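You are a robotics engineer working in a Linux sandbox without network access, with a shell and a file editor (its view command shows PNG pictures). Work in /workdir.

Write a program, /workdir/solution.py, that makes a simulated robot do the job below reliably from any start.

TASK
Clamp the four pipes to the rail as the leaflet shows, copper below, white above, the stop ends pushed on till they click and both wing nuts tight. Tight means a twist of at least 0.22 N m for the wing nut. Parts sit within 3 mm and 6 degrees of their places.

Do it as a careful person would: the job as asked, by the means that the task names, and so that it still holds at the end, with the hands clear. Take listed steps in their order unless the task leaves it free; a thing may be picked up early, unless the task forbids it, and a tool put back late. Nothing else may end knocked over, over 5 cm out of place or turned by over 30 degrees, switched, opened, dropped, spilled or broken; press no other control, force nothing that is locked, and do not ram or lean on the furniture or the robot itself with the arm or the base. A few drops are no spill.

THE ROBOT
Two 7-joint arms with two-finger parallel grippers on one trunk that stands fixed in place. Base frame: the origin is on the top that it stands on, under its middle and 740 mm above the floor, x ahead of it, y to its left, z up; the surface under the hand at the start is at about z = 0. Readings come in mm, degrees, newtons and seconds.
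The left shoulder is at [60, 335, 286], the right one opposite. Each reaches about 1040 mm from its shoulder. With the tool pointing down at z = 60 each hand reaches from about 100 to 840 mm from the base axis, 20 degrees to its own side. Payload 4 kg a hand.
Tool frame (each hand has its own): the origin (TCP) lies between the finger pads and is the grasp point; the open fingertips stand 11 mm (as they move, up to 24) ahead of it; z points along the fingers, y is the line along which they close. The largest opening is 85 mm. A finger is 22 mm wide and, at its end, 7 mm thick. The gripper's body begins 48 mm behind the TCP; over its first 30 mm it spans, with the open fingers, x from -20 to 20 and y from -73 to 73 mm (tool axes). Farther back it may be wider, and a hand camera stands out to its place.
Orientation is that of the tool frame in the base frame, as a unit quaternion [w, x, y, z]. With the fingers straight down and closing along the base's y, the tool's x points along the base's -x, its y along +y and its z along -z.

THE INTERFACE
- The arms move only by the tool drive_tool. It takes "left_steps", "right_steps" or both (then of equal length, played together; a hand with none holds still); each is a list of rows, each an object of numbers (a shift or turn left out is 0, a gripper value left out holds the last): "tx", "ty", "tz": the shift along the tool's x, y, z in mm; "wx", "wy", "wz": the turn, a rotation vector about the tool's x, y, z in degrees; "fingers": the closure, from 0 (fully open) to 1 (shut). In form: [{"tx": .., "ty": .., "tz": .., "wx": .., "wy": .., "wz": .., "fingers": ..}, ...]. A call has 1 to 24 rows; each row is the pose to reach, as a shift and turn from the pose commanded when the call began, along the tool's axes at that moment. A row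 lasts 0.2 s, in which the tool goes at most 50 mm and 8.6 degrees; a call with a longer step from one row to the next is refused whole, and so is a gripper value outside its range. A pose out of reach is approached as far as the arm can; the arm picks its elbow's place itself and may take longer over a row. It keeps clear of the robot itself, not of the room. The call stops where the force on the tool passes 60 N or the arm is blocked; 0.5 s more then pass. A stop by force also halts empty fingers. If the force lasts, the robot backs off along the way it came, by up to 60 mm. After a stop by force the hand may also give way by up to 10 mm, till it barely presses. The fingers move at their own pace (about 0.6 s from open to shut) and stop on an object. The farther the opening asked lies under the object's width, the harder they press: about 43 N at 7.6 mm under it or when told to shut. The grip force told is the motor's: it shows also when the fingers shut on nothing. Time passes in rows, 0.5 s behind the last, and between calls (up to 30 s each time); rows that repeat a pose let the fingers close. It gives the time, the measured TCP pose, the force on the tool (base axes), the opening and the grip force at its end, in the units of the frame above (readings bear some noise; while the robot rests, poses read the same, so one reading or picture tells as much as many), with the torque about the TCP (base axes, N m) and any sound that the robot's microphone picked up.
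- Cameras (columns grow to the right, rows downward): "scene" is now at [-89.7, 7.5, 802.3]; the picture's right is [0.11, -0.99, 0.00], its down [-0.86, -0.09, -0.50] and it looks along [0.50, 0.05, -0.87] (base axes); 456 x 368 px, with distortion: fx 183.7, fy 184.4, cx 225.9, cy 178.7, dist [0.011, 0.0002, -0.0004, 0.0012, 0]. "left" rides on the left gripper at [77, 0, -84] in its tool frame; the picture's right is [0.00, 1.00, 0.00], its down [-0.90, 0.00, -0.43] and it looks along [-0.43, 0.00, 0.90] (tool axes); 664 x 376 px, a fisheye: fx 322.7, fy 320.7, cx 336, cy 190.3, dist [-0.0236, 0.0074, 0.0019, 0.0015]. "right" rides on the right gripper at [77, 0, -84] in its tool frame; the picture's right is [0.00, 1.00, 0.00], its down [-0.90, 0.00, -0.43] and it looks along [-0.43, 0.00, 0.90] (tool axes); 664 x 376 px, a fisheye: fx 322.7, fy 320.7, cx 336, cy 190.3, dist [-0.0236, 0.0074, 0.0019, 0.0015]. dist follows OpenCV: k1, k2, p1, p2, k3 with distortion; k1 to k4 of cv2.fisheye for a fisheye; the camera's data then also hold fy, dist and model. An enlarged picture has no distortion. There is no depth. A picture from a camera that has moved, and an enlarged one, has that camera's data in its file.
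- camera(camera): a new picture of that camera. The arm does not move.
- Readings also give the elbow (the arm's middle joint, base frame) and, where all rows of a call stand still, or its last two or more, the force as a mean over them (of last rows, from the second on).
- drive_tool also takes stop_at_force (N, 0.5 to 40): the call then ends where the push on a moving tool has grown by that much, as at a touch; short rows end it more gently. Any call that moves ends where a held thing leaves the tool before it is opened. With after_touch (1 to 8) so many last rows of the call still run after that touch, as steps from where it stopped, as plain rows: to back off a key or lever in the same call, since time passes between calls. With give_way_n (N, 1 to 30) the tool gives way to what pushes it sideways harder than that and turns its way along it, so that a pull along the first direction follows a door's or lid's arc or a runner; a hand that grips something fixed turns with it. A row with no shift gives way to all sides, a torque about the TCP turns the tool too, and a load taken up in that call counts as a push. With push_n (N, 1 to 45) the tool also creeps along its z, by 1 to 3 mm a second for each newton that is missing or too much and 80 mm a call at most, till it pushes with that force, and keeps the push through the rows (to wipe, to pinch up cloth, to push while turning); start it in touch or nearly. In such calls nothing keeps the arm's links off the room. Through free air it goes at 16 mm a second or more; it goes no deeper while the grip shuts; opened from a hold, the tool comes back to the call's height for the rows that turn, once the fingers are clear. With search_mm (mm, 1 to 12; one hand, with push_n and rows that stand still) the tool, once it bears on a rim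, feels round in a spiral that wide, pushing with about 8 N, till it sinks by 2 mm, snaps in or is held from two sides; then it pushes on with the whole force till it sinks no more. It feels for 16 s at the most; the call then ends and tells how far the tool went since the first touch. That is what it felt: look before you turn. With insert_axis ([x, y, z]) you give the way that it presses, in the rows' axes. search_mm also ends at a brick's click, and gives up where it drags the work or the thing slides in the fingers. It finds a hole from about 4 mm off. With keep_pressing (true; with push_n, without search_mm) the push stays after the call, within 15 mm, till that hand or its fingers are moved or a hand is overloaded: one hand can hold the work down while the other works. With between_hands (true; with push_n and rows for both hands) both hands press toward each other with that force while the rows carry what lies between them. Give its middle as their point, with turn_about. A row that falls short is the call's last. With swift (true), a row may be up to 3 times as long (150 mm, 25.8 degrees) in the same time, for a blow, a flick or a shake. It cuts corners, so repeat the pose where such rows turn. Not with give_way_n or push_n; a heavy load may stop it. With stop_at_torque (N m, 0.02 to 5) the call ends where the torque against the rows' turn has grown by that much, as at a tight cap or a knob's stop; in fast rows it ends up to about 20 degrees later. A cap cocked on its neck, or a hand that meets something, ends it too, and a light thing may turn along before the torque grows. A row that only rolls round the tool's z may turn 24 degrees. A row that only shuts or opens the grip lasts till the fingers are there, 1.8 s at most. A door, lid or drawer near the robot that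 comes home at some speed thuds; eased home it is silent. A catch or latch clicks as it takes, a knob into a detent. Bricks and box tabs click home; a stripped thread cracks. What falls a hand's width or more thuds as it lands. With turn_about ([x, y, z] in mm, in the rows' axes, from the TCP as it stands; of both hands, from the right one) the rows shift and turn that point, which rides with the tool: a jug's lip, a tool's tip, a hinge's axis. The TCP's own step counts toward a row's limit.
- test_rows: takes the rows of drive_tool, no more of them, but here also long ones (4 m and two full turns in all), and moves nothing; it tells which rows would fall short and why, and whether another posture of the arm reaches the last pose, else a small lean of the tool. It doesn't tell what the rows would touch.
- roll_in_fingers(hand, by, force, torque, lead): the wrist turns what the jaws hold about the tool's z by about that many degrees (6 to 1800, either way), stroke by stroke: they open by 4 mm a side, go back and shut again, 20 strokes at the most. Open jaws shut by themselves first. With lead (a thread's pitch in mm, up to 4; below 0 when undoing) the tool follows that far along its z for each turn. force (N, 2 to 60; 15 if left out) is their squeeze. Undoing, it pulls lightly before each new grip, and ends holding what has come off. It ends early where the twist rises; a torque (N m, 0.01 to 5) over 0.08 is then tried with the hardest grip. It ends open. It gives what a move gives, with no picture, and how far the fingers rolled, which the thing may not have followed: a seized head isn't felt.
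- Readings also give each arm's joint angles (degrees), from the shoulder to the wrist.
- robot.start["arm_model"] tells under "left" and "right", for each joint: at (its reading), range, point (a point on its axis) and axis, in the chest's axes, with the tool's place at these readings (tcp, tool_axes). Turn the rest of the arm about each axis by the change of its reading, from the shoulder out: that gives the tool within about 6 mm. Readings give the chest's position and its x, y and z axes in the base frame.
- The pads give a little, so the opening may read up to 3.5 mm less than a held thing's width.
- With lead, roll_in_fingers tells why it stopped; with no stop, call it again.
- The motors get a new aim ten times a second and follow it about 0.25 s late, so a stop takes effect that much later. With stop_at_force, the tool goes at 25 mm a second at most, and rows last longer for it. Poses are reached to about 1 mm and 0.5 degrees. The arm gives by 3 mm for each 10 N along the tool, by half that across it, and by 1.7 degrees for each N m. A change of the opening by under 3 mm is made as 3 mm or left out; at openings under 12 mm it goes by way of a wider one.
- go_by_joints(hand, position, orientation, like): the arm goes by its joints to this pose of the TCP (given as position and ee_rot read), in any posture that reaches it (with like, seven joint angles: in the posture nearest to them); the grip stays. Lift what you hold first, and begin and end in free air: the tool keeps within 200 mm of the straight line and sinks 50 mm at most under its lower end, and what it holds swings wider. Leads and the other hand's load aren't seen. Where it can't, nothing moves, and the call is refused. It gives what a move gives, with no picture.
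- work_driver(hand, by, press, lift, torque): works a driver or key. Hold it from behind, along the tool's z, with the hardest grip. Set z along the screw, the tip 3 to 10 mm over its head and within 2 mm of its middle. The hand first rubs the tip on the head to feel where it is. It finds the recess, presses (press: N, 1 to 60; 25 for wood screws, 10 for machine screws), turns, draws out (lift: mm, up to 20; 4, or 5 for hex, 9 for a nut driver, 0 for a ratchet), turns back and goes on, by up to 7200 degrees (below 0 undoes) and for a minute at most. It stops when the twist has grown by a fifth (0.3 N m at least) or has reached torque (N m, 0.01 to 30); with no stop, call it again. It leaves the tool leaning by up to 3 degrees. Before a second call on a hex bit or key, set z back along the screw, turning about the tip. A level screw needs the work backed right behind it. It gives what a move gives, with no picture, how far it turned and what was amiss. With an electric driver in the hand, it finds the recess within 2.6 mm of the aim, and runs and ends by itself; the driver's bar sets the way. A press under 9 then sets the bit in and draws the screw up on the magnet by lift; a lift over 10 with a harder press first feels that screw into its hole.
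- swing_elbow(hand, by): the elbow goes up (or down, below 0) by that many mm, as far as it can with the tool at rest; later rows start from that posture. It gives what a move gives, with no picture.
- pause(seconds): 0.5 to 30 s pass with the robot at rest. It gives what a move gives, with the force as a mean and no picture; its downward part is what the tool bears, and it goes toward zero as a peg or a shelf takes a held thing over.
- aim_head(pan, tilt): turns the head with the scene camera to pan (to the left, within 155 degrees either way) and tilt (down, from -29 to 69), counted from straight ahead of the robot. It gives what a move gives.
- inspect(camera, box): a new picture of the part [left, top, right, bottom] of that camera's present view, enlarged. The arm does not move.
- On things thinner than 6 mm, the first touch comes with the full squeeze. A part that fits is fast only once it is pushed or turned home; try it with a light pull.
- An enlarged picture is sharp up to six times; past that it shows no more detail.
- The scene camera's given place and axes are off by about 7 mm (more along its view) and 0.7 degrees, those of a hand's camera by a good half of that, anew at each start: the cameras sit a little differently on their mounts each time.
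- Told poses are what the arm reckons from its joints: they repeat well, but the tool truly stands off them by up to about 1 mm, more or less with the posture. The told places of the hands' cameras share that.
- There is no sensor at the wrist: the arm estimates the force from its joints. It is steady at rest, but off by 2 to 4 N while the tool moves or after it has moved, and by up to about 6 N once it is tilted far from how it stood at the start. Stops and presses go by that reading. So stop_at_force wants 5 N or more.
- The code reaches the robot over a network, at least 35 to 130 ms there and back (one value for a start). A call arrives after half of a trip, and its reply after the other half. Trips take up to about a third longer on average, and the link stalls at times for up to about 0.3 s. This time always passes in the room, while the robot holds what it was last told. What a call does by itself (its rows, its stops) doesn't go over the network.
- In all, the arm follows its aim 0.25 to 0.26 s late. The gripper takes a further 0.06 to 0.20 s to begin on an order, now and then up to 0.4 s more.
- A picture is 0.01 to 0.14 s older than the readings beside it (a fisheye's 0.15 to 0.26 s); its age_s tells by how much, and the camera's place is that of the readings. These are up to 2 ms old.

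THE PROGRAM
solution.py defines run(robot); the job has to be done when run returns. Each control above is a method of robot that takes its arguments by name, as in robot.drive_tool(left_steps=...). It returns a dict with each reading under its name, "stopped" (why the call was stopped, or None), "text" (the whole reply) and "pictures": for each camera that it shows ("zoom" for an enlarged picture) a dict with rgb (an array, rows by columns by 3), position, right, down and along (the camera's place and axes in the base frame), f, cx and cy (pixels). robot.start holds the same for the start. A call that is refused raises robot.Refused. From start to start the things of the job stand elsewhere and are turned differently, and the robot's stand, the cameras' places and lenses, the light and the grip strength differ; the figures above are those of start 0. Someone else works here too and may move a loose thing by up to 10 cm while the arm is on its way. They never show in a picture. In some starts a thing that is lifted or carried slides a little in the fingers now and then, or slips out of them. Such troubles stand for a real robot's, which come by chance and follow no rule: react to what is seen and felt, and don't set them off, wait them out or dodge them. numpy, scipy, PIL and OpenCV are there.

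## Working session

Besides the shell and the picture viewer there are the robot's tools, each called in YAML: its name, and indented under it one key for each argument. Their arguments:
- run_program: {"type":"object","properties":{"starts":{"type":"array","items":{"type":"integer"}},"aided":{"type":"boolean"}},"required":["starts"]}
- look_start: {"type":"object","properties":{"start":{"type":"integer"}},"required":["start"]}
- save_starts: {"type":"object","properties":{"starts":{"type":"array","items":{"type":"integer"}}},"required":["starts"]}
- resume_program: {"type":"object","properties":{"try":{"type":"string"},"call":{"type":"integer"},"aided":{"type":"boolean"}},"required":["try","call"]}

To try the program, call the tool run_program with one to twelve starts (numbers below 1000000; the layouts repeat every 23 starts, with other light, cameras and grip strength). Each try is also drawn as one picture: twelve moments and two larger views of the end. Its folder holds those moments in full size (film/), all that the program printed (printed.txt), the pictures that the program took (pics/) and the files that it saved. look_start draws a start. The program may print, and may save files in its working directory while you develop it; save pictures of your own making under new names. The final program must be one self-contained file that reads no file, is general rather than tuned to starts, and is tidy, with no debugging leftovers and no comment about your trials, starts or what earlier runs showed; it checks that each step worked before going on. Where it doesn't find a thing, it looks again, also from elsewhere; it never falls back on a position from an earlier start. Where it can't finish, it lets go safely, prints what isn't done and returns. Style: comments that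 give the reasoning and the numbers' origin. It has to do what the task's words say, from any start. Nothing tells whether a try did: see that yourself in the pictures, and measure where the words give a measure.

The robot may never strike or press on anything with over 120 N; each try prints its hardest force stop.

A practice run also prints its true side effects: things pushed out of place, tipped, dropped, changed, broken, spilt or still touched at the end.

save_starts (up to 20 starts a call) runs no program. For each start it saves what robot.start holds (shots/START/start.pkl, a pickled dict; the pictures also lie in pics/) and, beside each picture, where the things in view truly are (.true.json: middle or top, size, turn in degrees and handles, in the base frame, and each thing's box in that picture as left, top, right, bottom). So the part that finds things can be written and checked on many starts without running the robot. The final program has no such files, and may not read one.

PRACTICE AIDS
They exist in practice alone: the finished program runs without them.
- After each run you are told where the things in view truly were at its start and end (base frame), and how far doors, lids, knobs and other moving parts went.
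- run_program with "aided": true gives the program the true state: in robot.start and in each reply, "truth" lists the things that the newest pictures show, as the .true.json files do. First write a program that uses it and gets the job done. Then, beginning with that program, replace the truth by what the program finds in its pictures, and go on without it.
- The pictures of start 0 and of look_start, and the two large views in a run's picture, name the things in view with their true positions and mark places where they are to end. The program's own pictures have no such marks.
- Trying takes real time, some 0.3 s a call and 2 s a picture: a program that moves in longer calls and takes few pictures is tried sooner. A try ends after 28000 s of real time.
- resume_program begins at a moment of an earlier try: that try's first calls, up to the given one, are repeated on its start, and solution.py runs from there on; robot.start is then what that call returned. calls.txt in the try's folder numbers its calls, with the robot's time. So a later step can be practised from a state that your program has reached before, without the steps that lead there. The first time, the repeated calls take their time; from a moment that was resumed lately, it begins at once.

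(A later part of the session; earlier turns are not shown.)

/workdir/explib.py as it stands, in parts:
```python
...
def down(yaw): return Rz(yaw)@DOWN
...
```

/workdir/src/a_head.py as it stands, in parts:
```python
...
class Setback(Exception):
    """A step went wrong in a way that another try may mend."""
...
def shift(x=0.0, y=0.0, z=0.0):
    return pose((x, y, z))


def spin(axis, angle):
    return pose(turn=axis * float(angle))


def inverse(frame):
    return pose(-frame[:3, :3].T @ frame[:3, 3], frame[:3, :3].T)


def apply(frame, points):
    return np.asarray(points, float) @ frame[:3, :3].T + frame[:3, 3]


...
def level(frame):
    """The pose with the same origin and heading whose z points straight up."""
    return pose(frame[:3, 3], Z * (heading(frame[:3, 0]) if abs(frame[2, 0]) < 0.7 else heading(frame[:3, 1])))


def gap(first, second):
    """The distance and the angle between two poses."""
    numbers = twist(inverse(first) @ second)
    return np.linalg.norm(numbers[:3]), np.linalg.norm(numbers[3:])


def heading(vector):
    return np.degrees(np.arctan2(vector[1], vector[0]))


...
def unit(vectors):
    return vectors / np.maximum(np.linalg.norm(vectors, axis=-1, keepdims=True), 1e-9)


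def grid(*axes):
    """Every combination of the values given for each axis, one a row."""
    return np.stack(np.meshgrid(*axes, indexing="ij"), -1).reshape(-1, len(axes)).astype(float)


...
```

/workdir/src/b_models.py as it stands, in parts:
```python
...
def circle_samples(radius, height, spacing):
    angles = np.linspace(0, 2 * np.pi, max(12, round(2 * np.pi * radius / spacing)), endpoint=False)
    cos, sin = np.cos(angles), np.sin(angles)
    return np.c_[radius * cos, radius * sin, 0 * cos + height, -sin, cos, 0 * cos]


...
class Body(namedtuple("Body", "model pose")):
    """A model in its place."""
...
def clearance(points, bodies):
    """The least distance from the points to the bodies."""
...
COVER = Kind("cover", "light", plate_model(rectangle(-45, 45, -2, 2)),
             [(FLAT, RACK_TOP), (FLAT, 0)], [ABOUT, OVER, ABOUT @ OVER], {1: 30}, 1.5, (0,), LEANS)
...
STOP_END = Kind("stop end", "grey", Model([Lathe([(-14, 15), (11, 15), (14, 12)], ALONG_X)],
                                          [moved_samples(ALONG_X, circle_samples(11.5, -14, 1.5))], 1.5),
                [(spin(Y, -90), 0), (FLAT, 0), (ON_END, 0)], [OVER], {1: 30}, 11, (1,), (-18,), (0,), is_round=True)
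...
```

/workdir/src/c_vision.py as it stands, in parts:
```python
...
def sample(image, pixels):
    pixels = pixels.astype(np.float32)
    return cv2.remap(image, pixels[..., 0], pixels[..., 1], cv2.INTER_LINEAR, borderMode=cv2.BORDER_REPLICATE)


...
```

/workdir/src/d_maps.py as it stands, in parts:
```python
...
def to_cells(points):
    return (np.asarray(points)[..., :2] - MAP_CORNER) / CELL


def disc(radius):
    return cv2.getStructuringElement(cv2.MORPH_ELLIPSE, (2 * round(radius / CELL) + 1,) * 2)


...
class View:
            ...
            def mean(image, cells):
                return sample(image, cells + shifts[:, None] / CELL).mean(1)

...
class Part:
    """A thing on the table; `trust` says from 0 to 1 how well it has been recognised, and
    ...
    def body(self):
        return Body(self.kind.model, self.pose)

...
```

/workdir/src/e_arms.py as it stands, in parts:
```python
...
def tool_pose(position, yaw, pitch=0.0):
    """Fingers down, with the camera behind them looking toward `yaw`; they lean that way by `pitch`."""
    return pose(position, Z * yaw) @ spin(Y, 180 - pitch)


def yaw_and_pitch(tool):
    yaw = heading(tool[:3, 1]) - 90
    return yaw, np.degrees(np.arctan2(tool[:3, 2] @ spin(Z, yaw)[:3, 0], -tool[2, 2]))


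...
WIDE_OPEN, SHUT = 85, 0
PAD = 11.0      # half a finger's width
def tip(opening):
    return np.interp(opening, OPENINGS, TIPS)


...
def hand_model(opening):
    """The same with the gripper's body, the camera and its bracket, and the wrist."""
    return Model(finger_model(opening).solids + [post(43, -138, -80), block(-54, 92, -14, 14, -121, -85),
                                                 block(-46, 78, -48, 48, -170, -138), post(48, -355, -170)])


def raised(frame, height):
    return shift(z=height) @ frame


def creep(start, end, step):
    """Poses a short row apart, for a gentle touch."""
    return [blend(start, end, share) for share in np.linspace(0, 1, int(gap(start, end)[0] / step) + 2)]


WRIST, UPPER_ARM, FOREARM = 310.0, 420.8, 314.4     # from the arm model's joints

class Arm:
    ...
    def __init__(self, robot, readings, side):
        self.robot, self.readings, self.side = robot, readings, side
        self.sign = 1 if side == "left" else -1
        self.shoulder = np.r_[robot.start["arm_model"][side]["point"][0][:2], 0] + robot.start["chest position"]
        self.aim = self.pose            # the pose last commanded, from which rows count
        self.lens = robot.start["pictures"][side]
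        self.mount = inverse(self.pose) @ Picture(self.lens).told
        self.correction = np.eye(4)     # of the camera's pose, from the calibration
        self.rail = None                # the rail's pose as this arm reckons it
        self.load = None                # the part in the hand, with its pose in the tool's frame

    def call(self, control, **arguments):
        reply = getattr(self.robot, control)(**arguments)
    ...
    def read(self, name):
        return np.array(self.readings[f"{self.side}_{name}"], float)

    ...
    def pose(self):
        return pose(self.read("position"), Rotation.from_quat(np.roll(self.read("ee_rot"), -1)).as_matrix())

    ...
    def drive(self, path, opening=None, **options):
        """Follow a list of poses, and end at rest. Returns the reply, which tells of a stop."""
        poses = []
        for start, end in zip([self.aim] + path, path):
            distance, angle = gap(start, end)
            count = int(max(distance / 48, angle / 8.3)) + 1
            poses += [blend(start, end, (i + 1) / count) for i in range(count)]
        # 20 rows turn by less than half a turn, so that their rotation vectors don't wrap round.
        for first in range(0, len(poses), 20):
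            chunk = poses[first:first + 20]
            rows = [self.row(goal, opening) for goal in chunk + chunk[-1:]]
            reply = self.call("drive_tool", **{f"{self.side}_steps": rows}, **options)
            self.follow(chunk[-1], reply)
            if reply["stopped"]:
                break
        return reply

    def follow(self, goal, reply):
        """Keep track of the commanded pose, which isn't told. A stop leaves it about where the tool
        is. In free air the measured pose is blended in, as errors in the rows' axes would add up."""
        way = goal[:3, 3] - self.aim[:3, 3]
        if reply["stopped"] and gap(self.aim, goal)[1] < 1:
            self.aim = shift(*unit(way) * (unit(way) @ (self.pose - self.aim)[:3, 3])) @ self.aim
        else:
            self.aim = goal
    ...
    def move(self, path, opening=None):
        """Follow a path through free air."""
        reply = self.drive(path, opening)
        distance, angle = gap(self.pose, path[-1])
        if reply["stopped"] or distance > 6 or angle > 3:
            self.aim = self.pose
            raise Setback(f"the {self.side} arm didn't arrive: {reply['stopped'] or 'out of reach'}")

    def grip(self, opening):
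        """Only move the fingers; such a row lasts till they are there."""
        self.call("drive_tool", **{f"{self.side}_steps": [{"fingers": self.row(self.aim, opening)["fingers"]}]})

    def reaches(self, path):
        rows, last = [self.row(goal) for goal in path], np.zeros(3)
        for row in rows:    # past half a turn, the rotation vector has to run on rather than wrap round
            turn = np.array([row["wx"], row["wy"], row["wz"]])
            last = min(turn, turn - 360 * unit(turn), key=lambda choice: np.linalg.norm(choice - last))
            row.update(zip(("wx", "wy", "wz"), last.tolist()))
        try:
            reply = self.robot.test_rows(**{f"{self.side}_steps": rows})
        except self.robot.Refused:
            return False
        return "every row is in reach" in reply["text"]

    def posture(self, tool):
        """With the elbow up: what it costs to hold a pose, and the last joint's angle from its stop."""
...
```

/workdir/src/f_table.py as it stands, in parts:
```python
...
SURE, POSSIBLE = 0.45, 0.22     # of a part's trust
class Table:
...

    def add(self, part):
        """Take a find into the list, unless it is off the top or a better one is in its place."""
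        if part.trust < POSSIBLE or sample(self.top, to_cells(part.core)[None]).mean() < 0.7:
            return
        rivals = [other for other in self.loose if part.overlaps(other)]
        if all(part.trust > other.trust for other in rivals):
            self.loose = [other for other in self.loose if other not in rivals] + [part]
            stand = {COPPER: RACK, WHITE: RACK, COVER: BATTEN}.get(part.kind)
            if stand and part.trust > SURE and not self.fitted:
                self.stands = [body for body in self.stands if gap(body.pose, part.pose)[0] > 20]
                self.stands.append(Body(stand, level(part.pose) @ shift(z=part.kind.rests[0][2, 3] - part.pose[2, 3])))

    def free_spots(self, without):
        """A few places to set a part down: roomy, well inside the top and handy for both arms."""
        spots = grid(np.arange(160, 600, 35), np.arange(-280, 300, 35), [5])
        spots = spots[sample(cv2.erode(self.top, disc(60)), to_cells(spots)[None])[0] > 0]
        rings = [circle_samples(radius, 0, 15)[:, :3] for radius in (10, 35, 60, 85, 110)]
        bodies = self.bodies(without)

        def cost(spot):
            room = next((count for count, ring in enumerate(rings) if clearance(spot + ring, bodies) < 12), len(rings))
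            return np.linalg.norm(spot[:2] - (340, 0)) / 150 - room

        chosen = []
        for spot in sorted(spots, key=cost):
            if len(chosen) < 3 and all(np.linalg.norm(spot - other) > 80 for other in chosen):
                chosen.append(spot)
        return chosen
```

View /workdir/o.png

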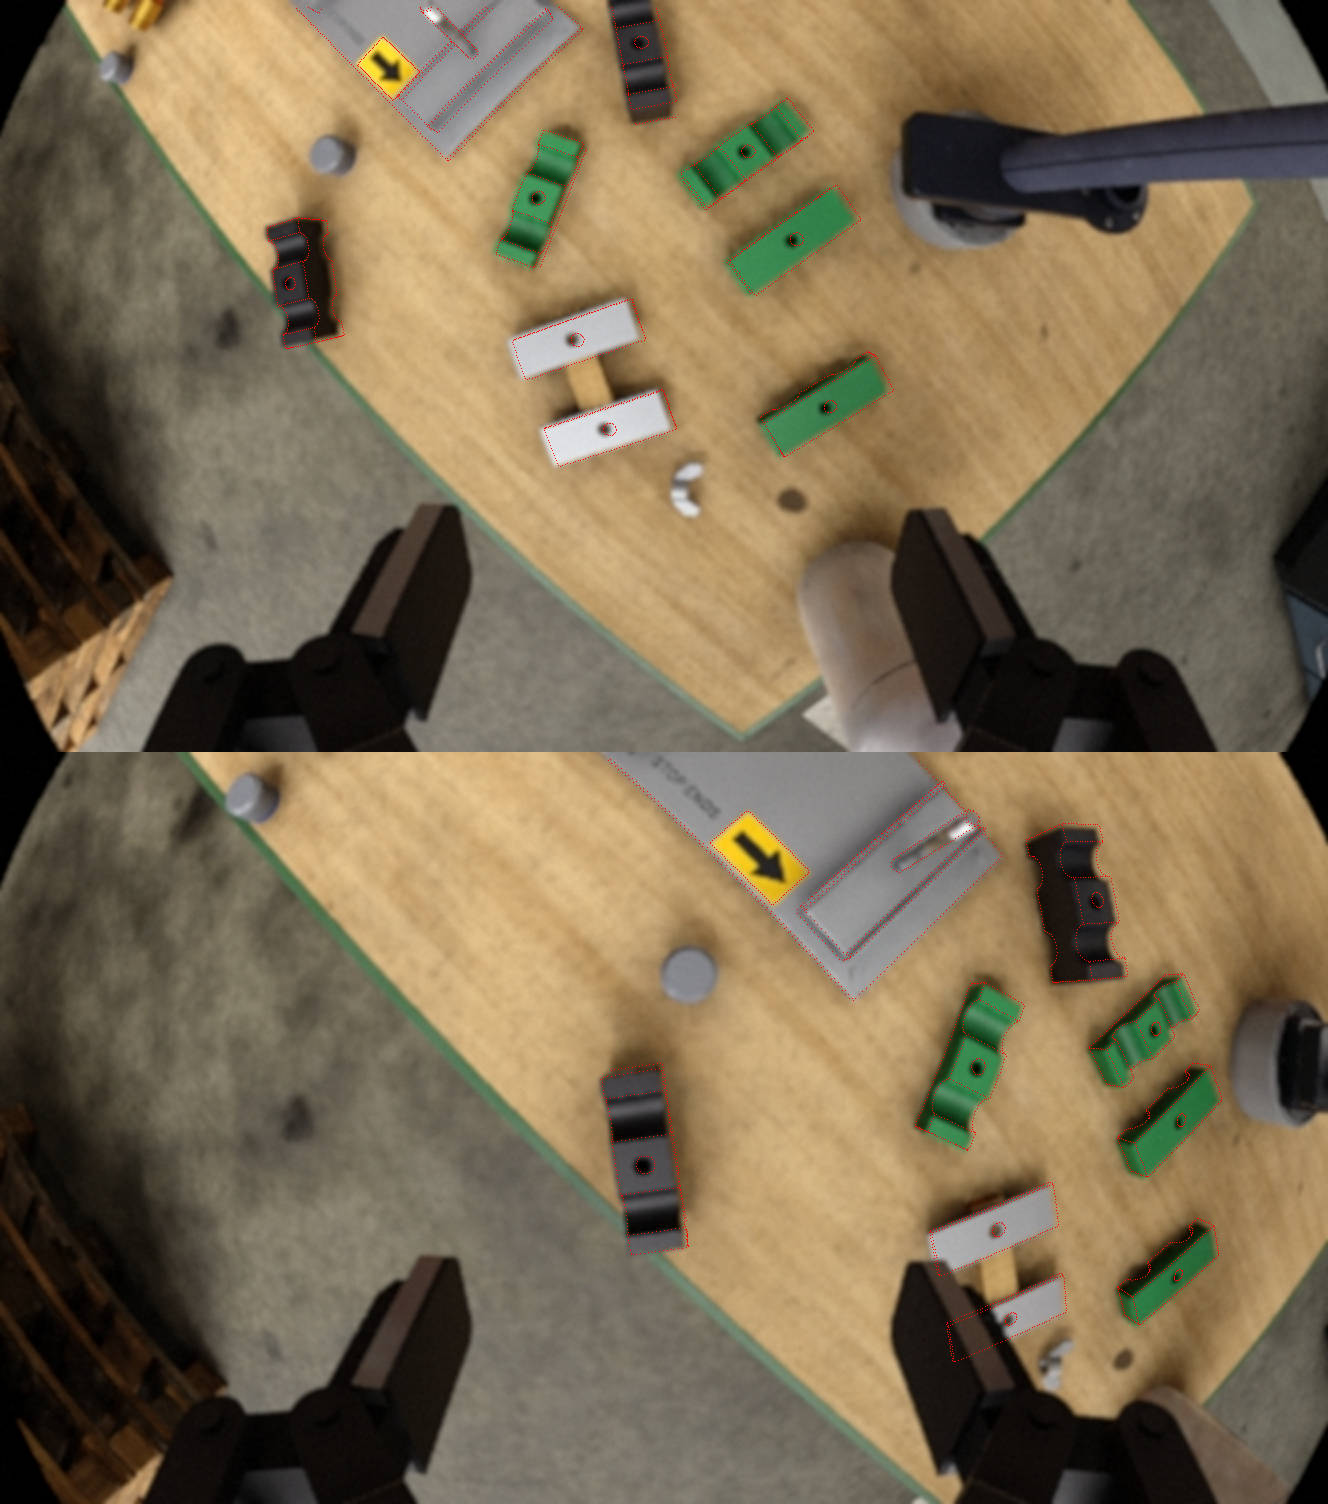

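```bash
cd /workdir && cat > src/g_plans.py <<'E'
# ---------------------------------------------------------------------------- planning

HOVER = 110.0       # this high over its place, even the lowest clamp clears the stud's tip

# `placement` is the part's place in the rail's frame, or None if it is only to be set down
# elsewhere, with the hand at `last_pitch`.
Plan = namedtuple("Plan", "cost arm part grasp width placement last_pitch opening", defaults=[None])


def same_way_up(first, second):
    return first[2, :3] @ second[2, :3] > 0.9


def placements(kind, place, goal):
    """The poses that count as the goal and that a part can be brought into without tipping it."""
    return [goal @ twin for twin in kind.twins if same_way_up(goal @ twin, place)]


def plain_grasps(kind):
    """Grasps across a part's width, in its level frame, each with a cost for being off the middle."""
    for facing, offset, pitch in itertools.product(kind.facings, kind.offsets, kind.pitches):
        lean = np.radians(pitch)
        height = PAD * abs(np.sin(lean)) - kind.dip
        fingertips = tool_pose((offset - height * np.tan(lean), 0, height), 0, pitch)
        yield abs(offset) / 25 + abs(pitch) / 15, spin(Z, facing) @ fingertips @ shift(z=-tip(kind.widths[1]))


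def tipping_grasps(kind, place):
    """Grasps for a quarter turn, with their widths and the part's pose after it. The hand leans 45
    degrees one way to take the part and the other way to leave it, so the face that the fingers point
    to comes to lie below. The pads' corners stay 1.3 mm inside that face and the present bottom."""
    inset = PAD * np.sin(np.pi / 4) + 1.3
    stands_round = kind.is_round and abs(place[2, 0]) > 0.7
    for roll, (axis, width), facing, way in itertools.product(
            range(0, 180 if stands_round else 1, 30), kind.widths.items(), (-90, 90), (-1, 1)):
        part = place @ spin(X, roll)
        frame = pose(part[:3, 3], Z * (heading(part[:3, axis]) + facing))
        tipped = frame @ spin(Y, 90 * way) @ inverse(frame) @ part
        if abs(part[2, axis]) < 0.3 and any(placements(kind, tipped, rest) for rest in kind.rests):
            x, _, z = apply(inverse(frame) @ part, kind.model.points).T
            fingertips = (way * min((way * x).max() - inset, 7), 0, max(z.min() + inset, -7))
            yield frame @ tool_pose(fingertips, 0, 45 * way) @ shift(z=-tip(width)), width, part, tipped


def turns_needed(kind, place, goal, most=2):
    if placements(kind, place, goal):
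        return 0
    later = [turns_needed(kind, tipped, goal, most - 1) for *_, tipped in tipping_grasps(kind, place) if most]
    return 1 + min(later, default=np.inf)


def room(tool, width, bodies, margins=(20, 12, 8)):
    """What it costs to bring the open hand down to a pose, and the opening that suits it best."""
    options = []
    for margin in margins:
        points = Body(hand_model(width + margin), tool).points
        least = min(clearance(points + height * Z, bodies) for height in (0, 20, 50, HOVER))
        options.append(((max(9 - least, 0) / 4) ** 2 + (margins[0] - margin) / 8 if least > 2 else np.inf, width + margin))
        if least > 9:
            break
    return min(options)


def cheapest(candidates, complete):
    """The best of some plans whose costs can only grow when they are worked out in full."""
    best = None
    for candidate in sorted(candidates, key=lambda candidate: candidate.cost):
        if candidate.cost >= (best.cost if best else np.inf):
            break
        candidate = complete(candidate)
        if candidate.cost < (best.cost if best else np.inf):
            best = candidate
    return best


class Planner:
    """Chooses arms, grasps and places to set things down."""

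    def __init__(self, table, arms):
        self.table, self.arms = table, arms
        self.barred = []    # pairs of an arm and a pose that it turned out not to reach

    def strain(self, arm, tool):
        if any(arm is other and np.less(gap(tool, place), (12, 10)).all() for other, place in self.barred):
            return np.inf
        return max(arm.posture(tool)[0], arm.posture(raised(tool, HOVER))[0])

    def options(self, part, goal, fitters):
        """Ways to take a part: to fit it, to tip it toward the right way up, or to move it where it is handier."""
        kind, turns = part.kind, turns_needed(part.kind, part.pose, goal)
        # Two turns are seldom needed, so first look at a part that may lie otherwise than it seemed.
        base = 6 * turns - 4 * (turns == 2 and bool(part.guesses)) + 12 * (part.trust < SURE)
        for arm in self.arms:
            def plan(cost, grasp, width, placement, last_pitch):
                cost += base + self.strain(arm, grasp) + gap(arm.aim, grasp)[0] / 400
                return Plan(cost, arm, part, grasp, width, placement, last_pitch)

            for cost, relative in plain_grasps(kind) if turns == 0 else ():
                grasp = level(part.pose) @ relative
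                for placement in placements(kind, part.pose, goal) if arm in fitters else ():
                    target = arm.rail @ level(placement) @ relative
                    yield plan(cost + self.strain(arm, target), grasp, kind.widths[1], placement, None)
                yield plan(cost + 12, grasp, kind.widths[1], None, yaw_and_pitch(grasp)[1])
            if turns == 0 and kind is STOP_END:     # its fitting grasp is too particular to be the only one
                for facing in (0, 180):
                    grasp = level(part.pose) @ tool_pose((0, 0, tip(30) - kind.dip), facing)
                    yield plan(12, grasp, 30, None, 0)
            for grasp, width, _, tipped in tipping_grasps(kind, part.pose) if turns else ():
                if turns_needed(kind, tipped, goal, 1) < turns:
                    yield plan(0.5 * (arm not in fitters), grasp, width, None, -yaw_and_pitch(grasp)[1])

    def choose(self, parts, goal, fitters):
        """The best plan for getting one of these parts to the goal, or None."""
        def complete(plan):
            bodies = self.table.bodies(plan.part)
            cost, opening = room(plan.grasp, plan.width, bodies, (10,) if plan.part.kind is COVER else (20, 12, 8))
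            if plan.placement is not None and cost < np.inf:
                target = self.table.rail @ level(plan.placement) @ inverse(level(plan.part.pose)) @ plan.grasp
                cost += room(target, plan.width, bodies, (12, 8))[0]
            return plan._replace(cost=plan.cost + cost, opening=opening)

        return cheapest([plan for part in parts for plan in self.options(part, goal, fitters)], complete)

    def parking(self, arm, pitch, goal, fitters):
        """The best way for a hand at this pitch to set its load down, with the next grasp in mind."""
        kind, hold, bodies = arm.load.kind, arm.load.pose, self.table.bodies()
        tool = tool_pose((0, 0, 0), 0, pitch)
        # Whatever the part's tilt in the fingers, it is to lie square on the table.
        axis = np.abs((tool @ hold)[2, :3]).argmax()
        up = (tool @ hold)[:3, axis] * np.sign((tool @ hold)[2, axis])
        tool = pose(turn=np.degrees(np.cross(up, Z))) @ tool
        points = apply(tool @ hold, kind.model.points)
        tool = shift(*-(tool @ hold)[:2, 3], -points[:, 2].min()) @ tool
        candidates = []
        for (cost, spot), yaw in itertools.product(self.table.free_spots(arm.aim[:2, 3]), range(0, 360, 30)):
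            target = pose([*spot, 0], Z * yaw) @ tool
            candidates.append(Plan(cost + self.strain(arm, target) + gap(arm.aim, target)[1] / 200, arm,
                                   Part(kind, target @ hold), target, arm.width, None, pitch))

        def complete(plan):
            cost, opening = room(plan.grasp, plan.width, bodies, (16, 10))
            if clearance(plan.part.body.points, bodies) < 10 or not self.table.holds(plan.part):
                cost = np.inf
            if cost < np.inf and goal is not None:
                later = self.choose([plan.part], goal, fitters)
                cost += min(later.cost if later else np.inf, 30) / 2
            return plan._replace(cost=plan.cost + cost, opening=opening)

        return cheapest(sorted(candidates, key=lambda plan: plan.cost)[:24], complete)


E
python - <<'E'
p='/workdir/src/f_table.py'; s=open(p).read()
s=s.replace('''    def add(self, part):
        """Take a find into the list, unless it is off the top or a better one is in its place."""
        if part.trust < POSSIBLE or sample(self.top, to_cells(part.core)[None]).mean() < 0.7:
            return
''','''    def holds(self, part):
        return sample(self.top, to_cells(part.core)[None]).mean() > 0.7

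    def add(self, part):
        """Take a find into the list, unless it is off the top or a better one is in its place."""
        if part.trust < POSSIBLE or not self.holds(part):
            return
''')
a=s.index("    def free_spots")
s=s[:a]+'''    def free_spots(self, origin):
        """A few places to set a part down, with their costs: roomy, well inside the top, handy for
        both arms and not far from where the part comes from."""
        spots = grid(np.arange(160, 660, 35), np.arange(-280, 300, 35))
        spots = spots[sample(cv2.erode(self.top, disc(55)), to_cells(spots)[None])[0] > 0]
        rings = [circle_samples(radius, 5, 15)[:, :3] for radius in (10, 30, 50, 70, 90)]
        bodies, costs = self.bodies(), []
        for spot in spots:
            free = next((count for count, ring in enumerate(rings) if clearance(ring + [*spot, 0], bodies) < 12), len(rings))
            costs.append(len(rings) - free + np.linalg.norm(spot - (380, 30)) / 200 + np.linalg.norm(spot - origin) / 400)
        chosen = []
        for index in np.argsort(costs):
            if len(chosen) < 4 and all(np.linalg.norm(spots[index] - spot) > 70 for _, spot in chosen):
                chosen.append((costs[index], spots[index]))
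        return chosen


'''
open(p,'w').write(s)

p='/workdir/src/e_arms.py'; s=open(p).read()
s=s.replace("""        self.load = None                # the part in the hand, with its pose in the tool's frame
""","""        self.load = None                # the part in the hand, with its pose in the tool's frame
        self.width = 0                  # of what the fingers last closed on
""")
s=s.replace("""            self.follow(chunk[-1], reply)
            if reply["stopped"]:
                break
        return reply
""","""            self.follow(chunk[-1], reply)
            self.mind_load()
            if reply["stopped"]:
                break
        return reply

    def mind_load(self):
        \"\"\"The pads give by up to 3.5 mm; fingers that have closed further have lost their load.\"\"\"
        if self.load and self.opening < self.width - 6:
            name, self.load = self.load.kind.name, None
            raise Setback(f"the {name} slipped out of the {self.side} hand")
""")
s=s.replace('''    def grip(self, opening):''','''    def feel(self, goal, slow=4.0, beyond=0.0, force=6):
        """Go straight to a pose and on beyond it, till something is touched. The stop comes 0.25 s late,
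        so the last stretch is taken slowly. Returns by how much the tool is short of the pose."""
        way = unit((goal - self.aim)[:3, 3])
        # The force reading drifts while the arm moves; an early stop is only believed if it recurs.
        for threshold in (force, force + 5):
            near = shift(*-way * np.clip(way @ (goal - self.aim)[:3, 3], 0, slow)) @ goal
            reply = self.drive(creep(near, shift(*way * beyond) @ goal, 1.2), stop_at_force=threshold)
            short = way @ (goal - self.pose)[:3, 3]
            if not reply["stopped"] or short < 1.5:
                break
        return short

    def grip(self, opening):''')
s=s.replace('''    def reaches(self, path):''','''    def close_on(self, width):
        self.grip(SHUT)
        self.width = width
        if not -5 < self.opening - width < 3:
            found = self.opening
            self.grip(max(found, width) + 12)
            raise Setback(f"the {self.side} hand closed to {found} mm instead of {width}")

    def leave(self, opening):
        """Let go, and rise."""
        self.load = None
        self.grip(opening)
        self.move([raised(self.aim, HOVER)])

    def reaches(self, path):''')
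s=s.replace('''WRIST, UPPER_ARM''','''HOVER = 110.0       # this high over its place, even the lowest clamp clears the stud's tip
WRIST, UPPER_ARM''')
open(p,'w').write(s)
p='/workdir/src/g_plans.py'; s=open(p).read()
s=s.replace("""HOVER = 110.0       # this high over its place, even the lowest clamp clears the stud's tip

""","")
open(p,'w').write(s)
E
```

```text
(no output)
```

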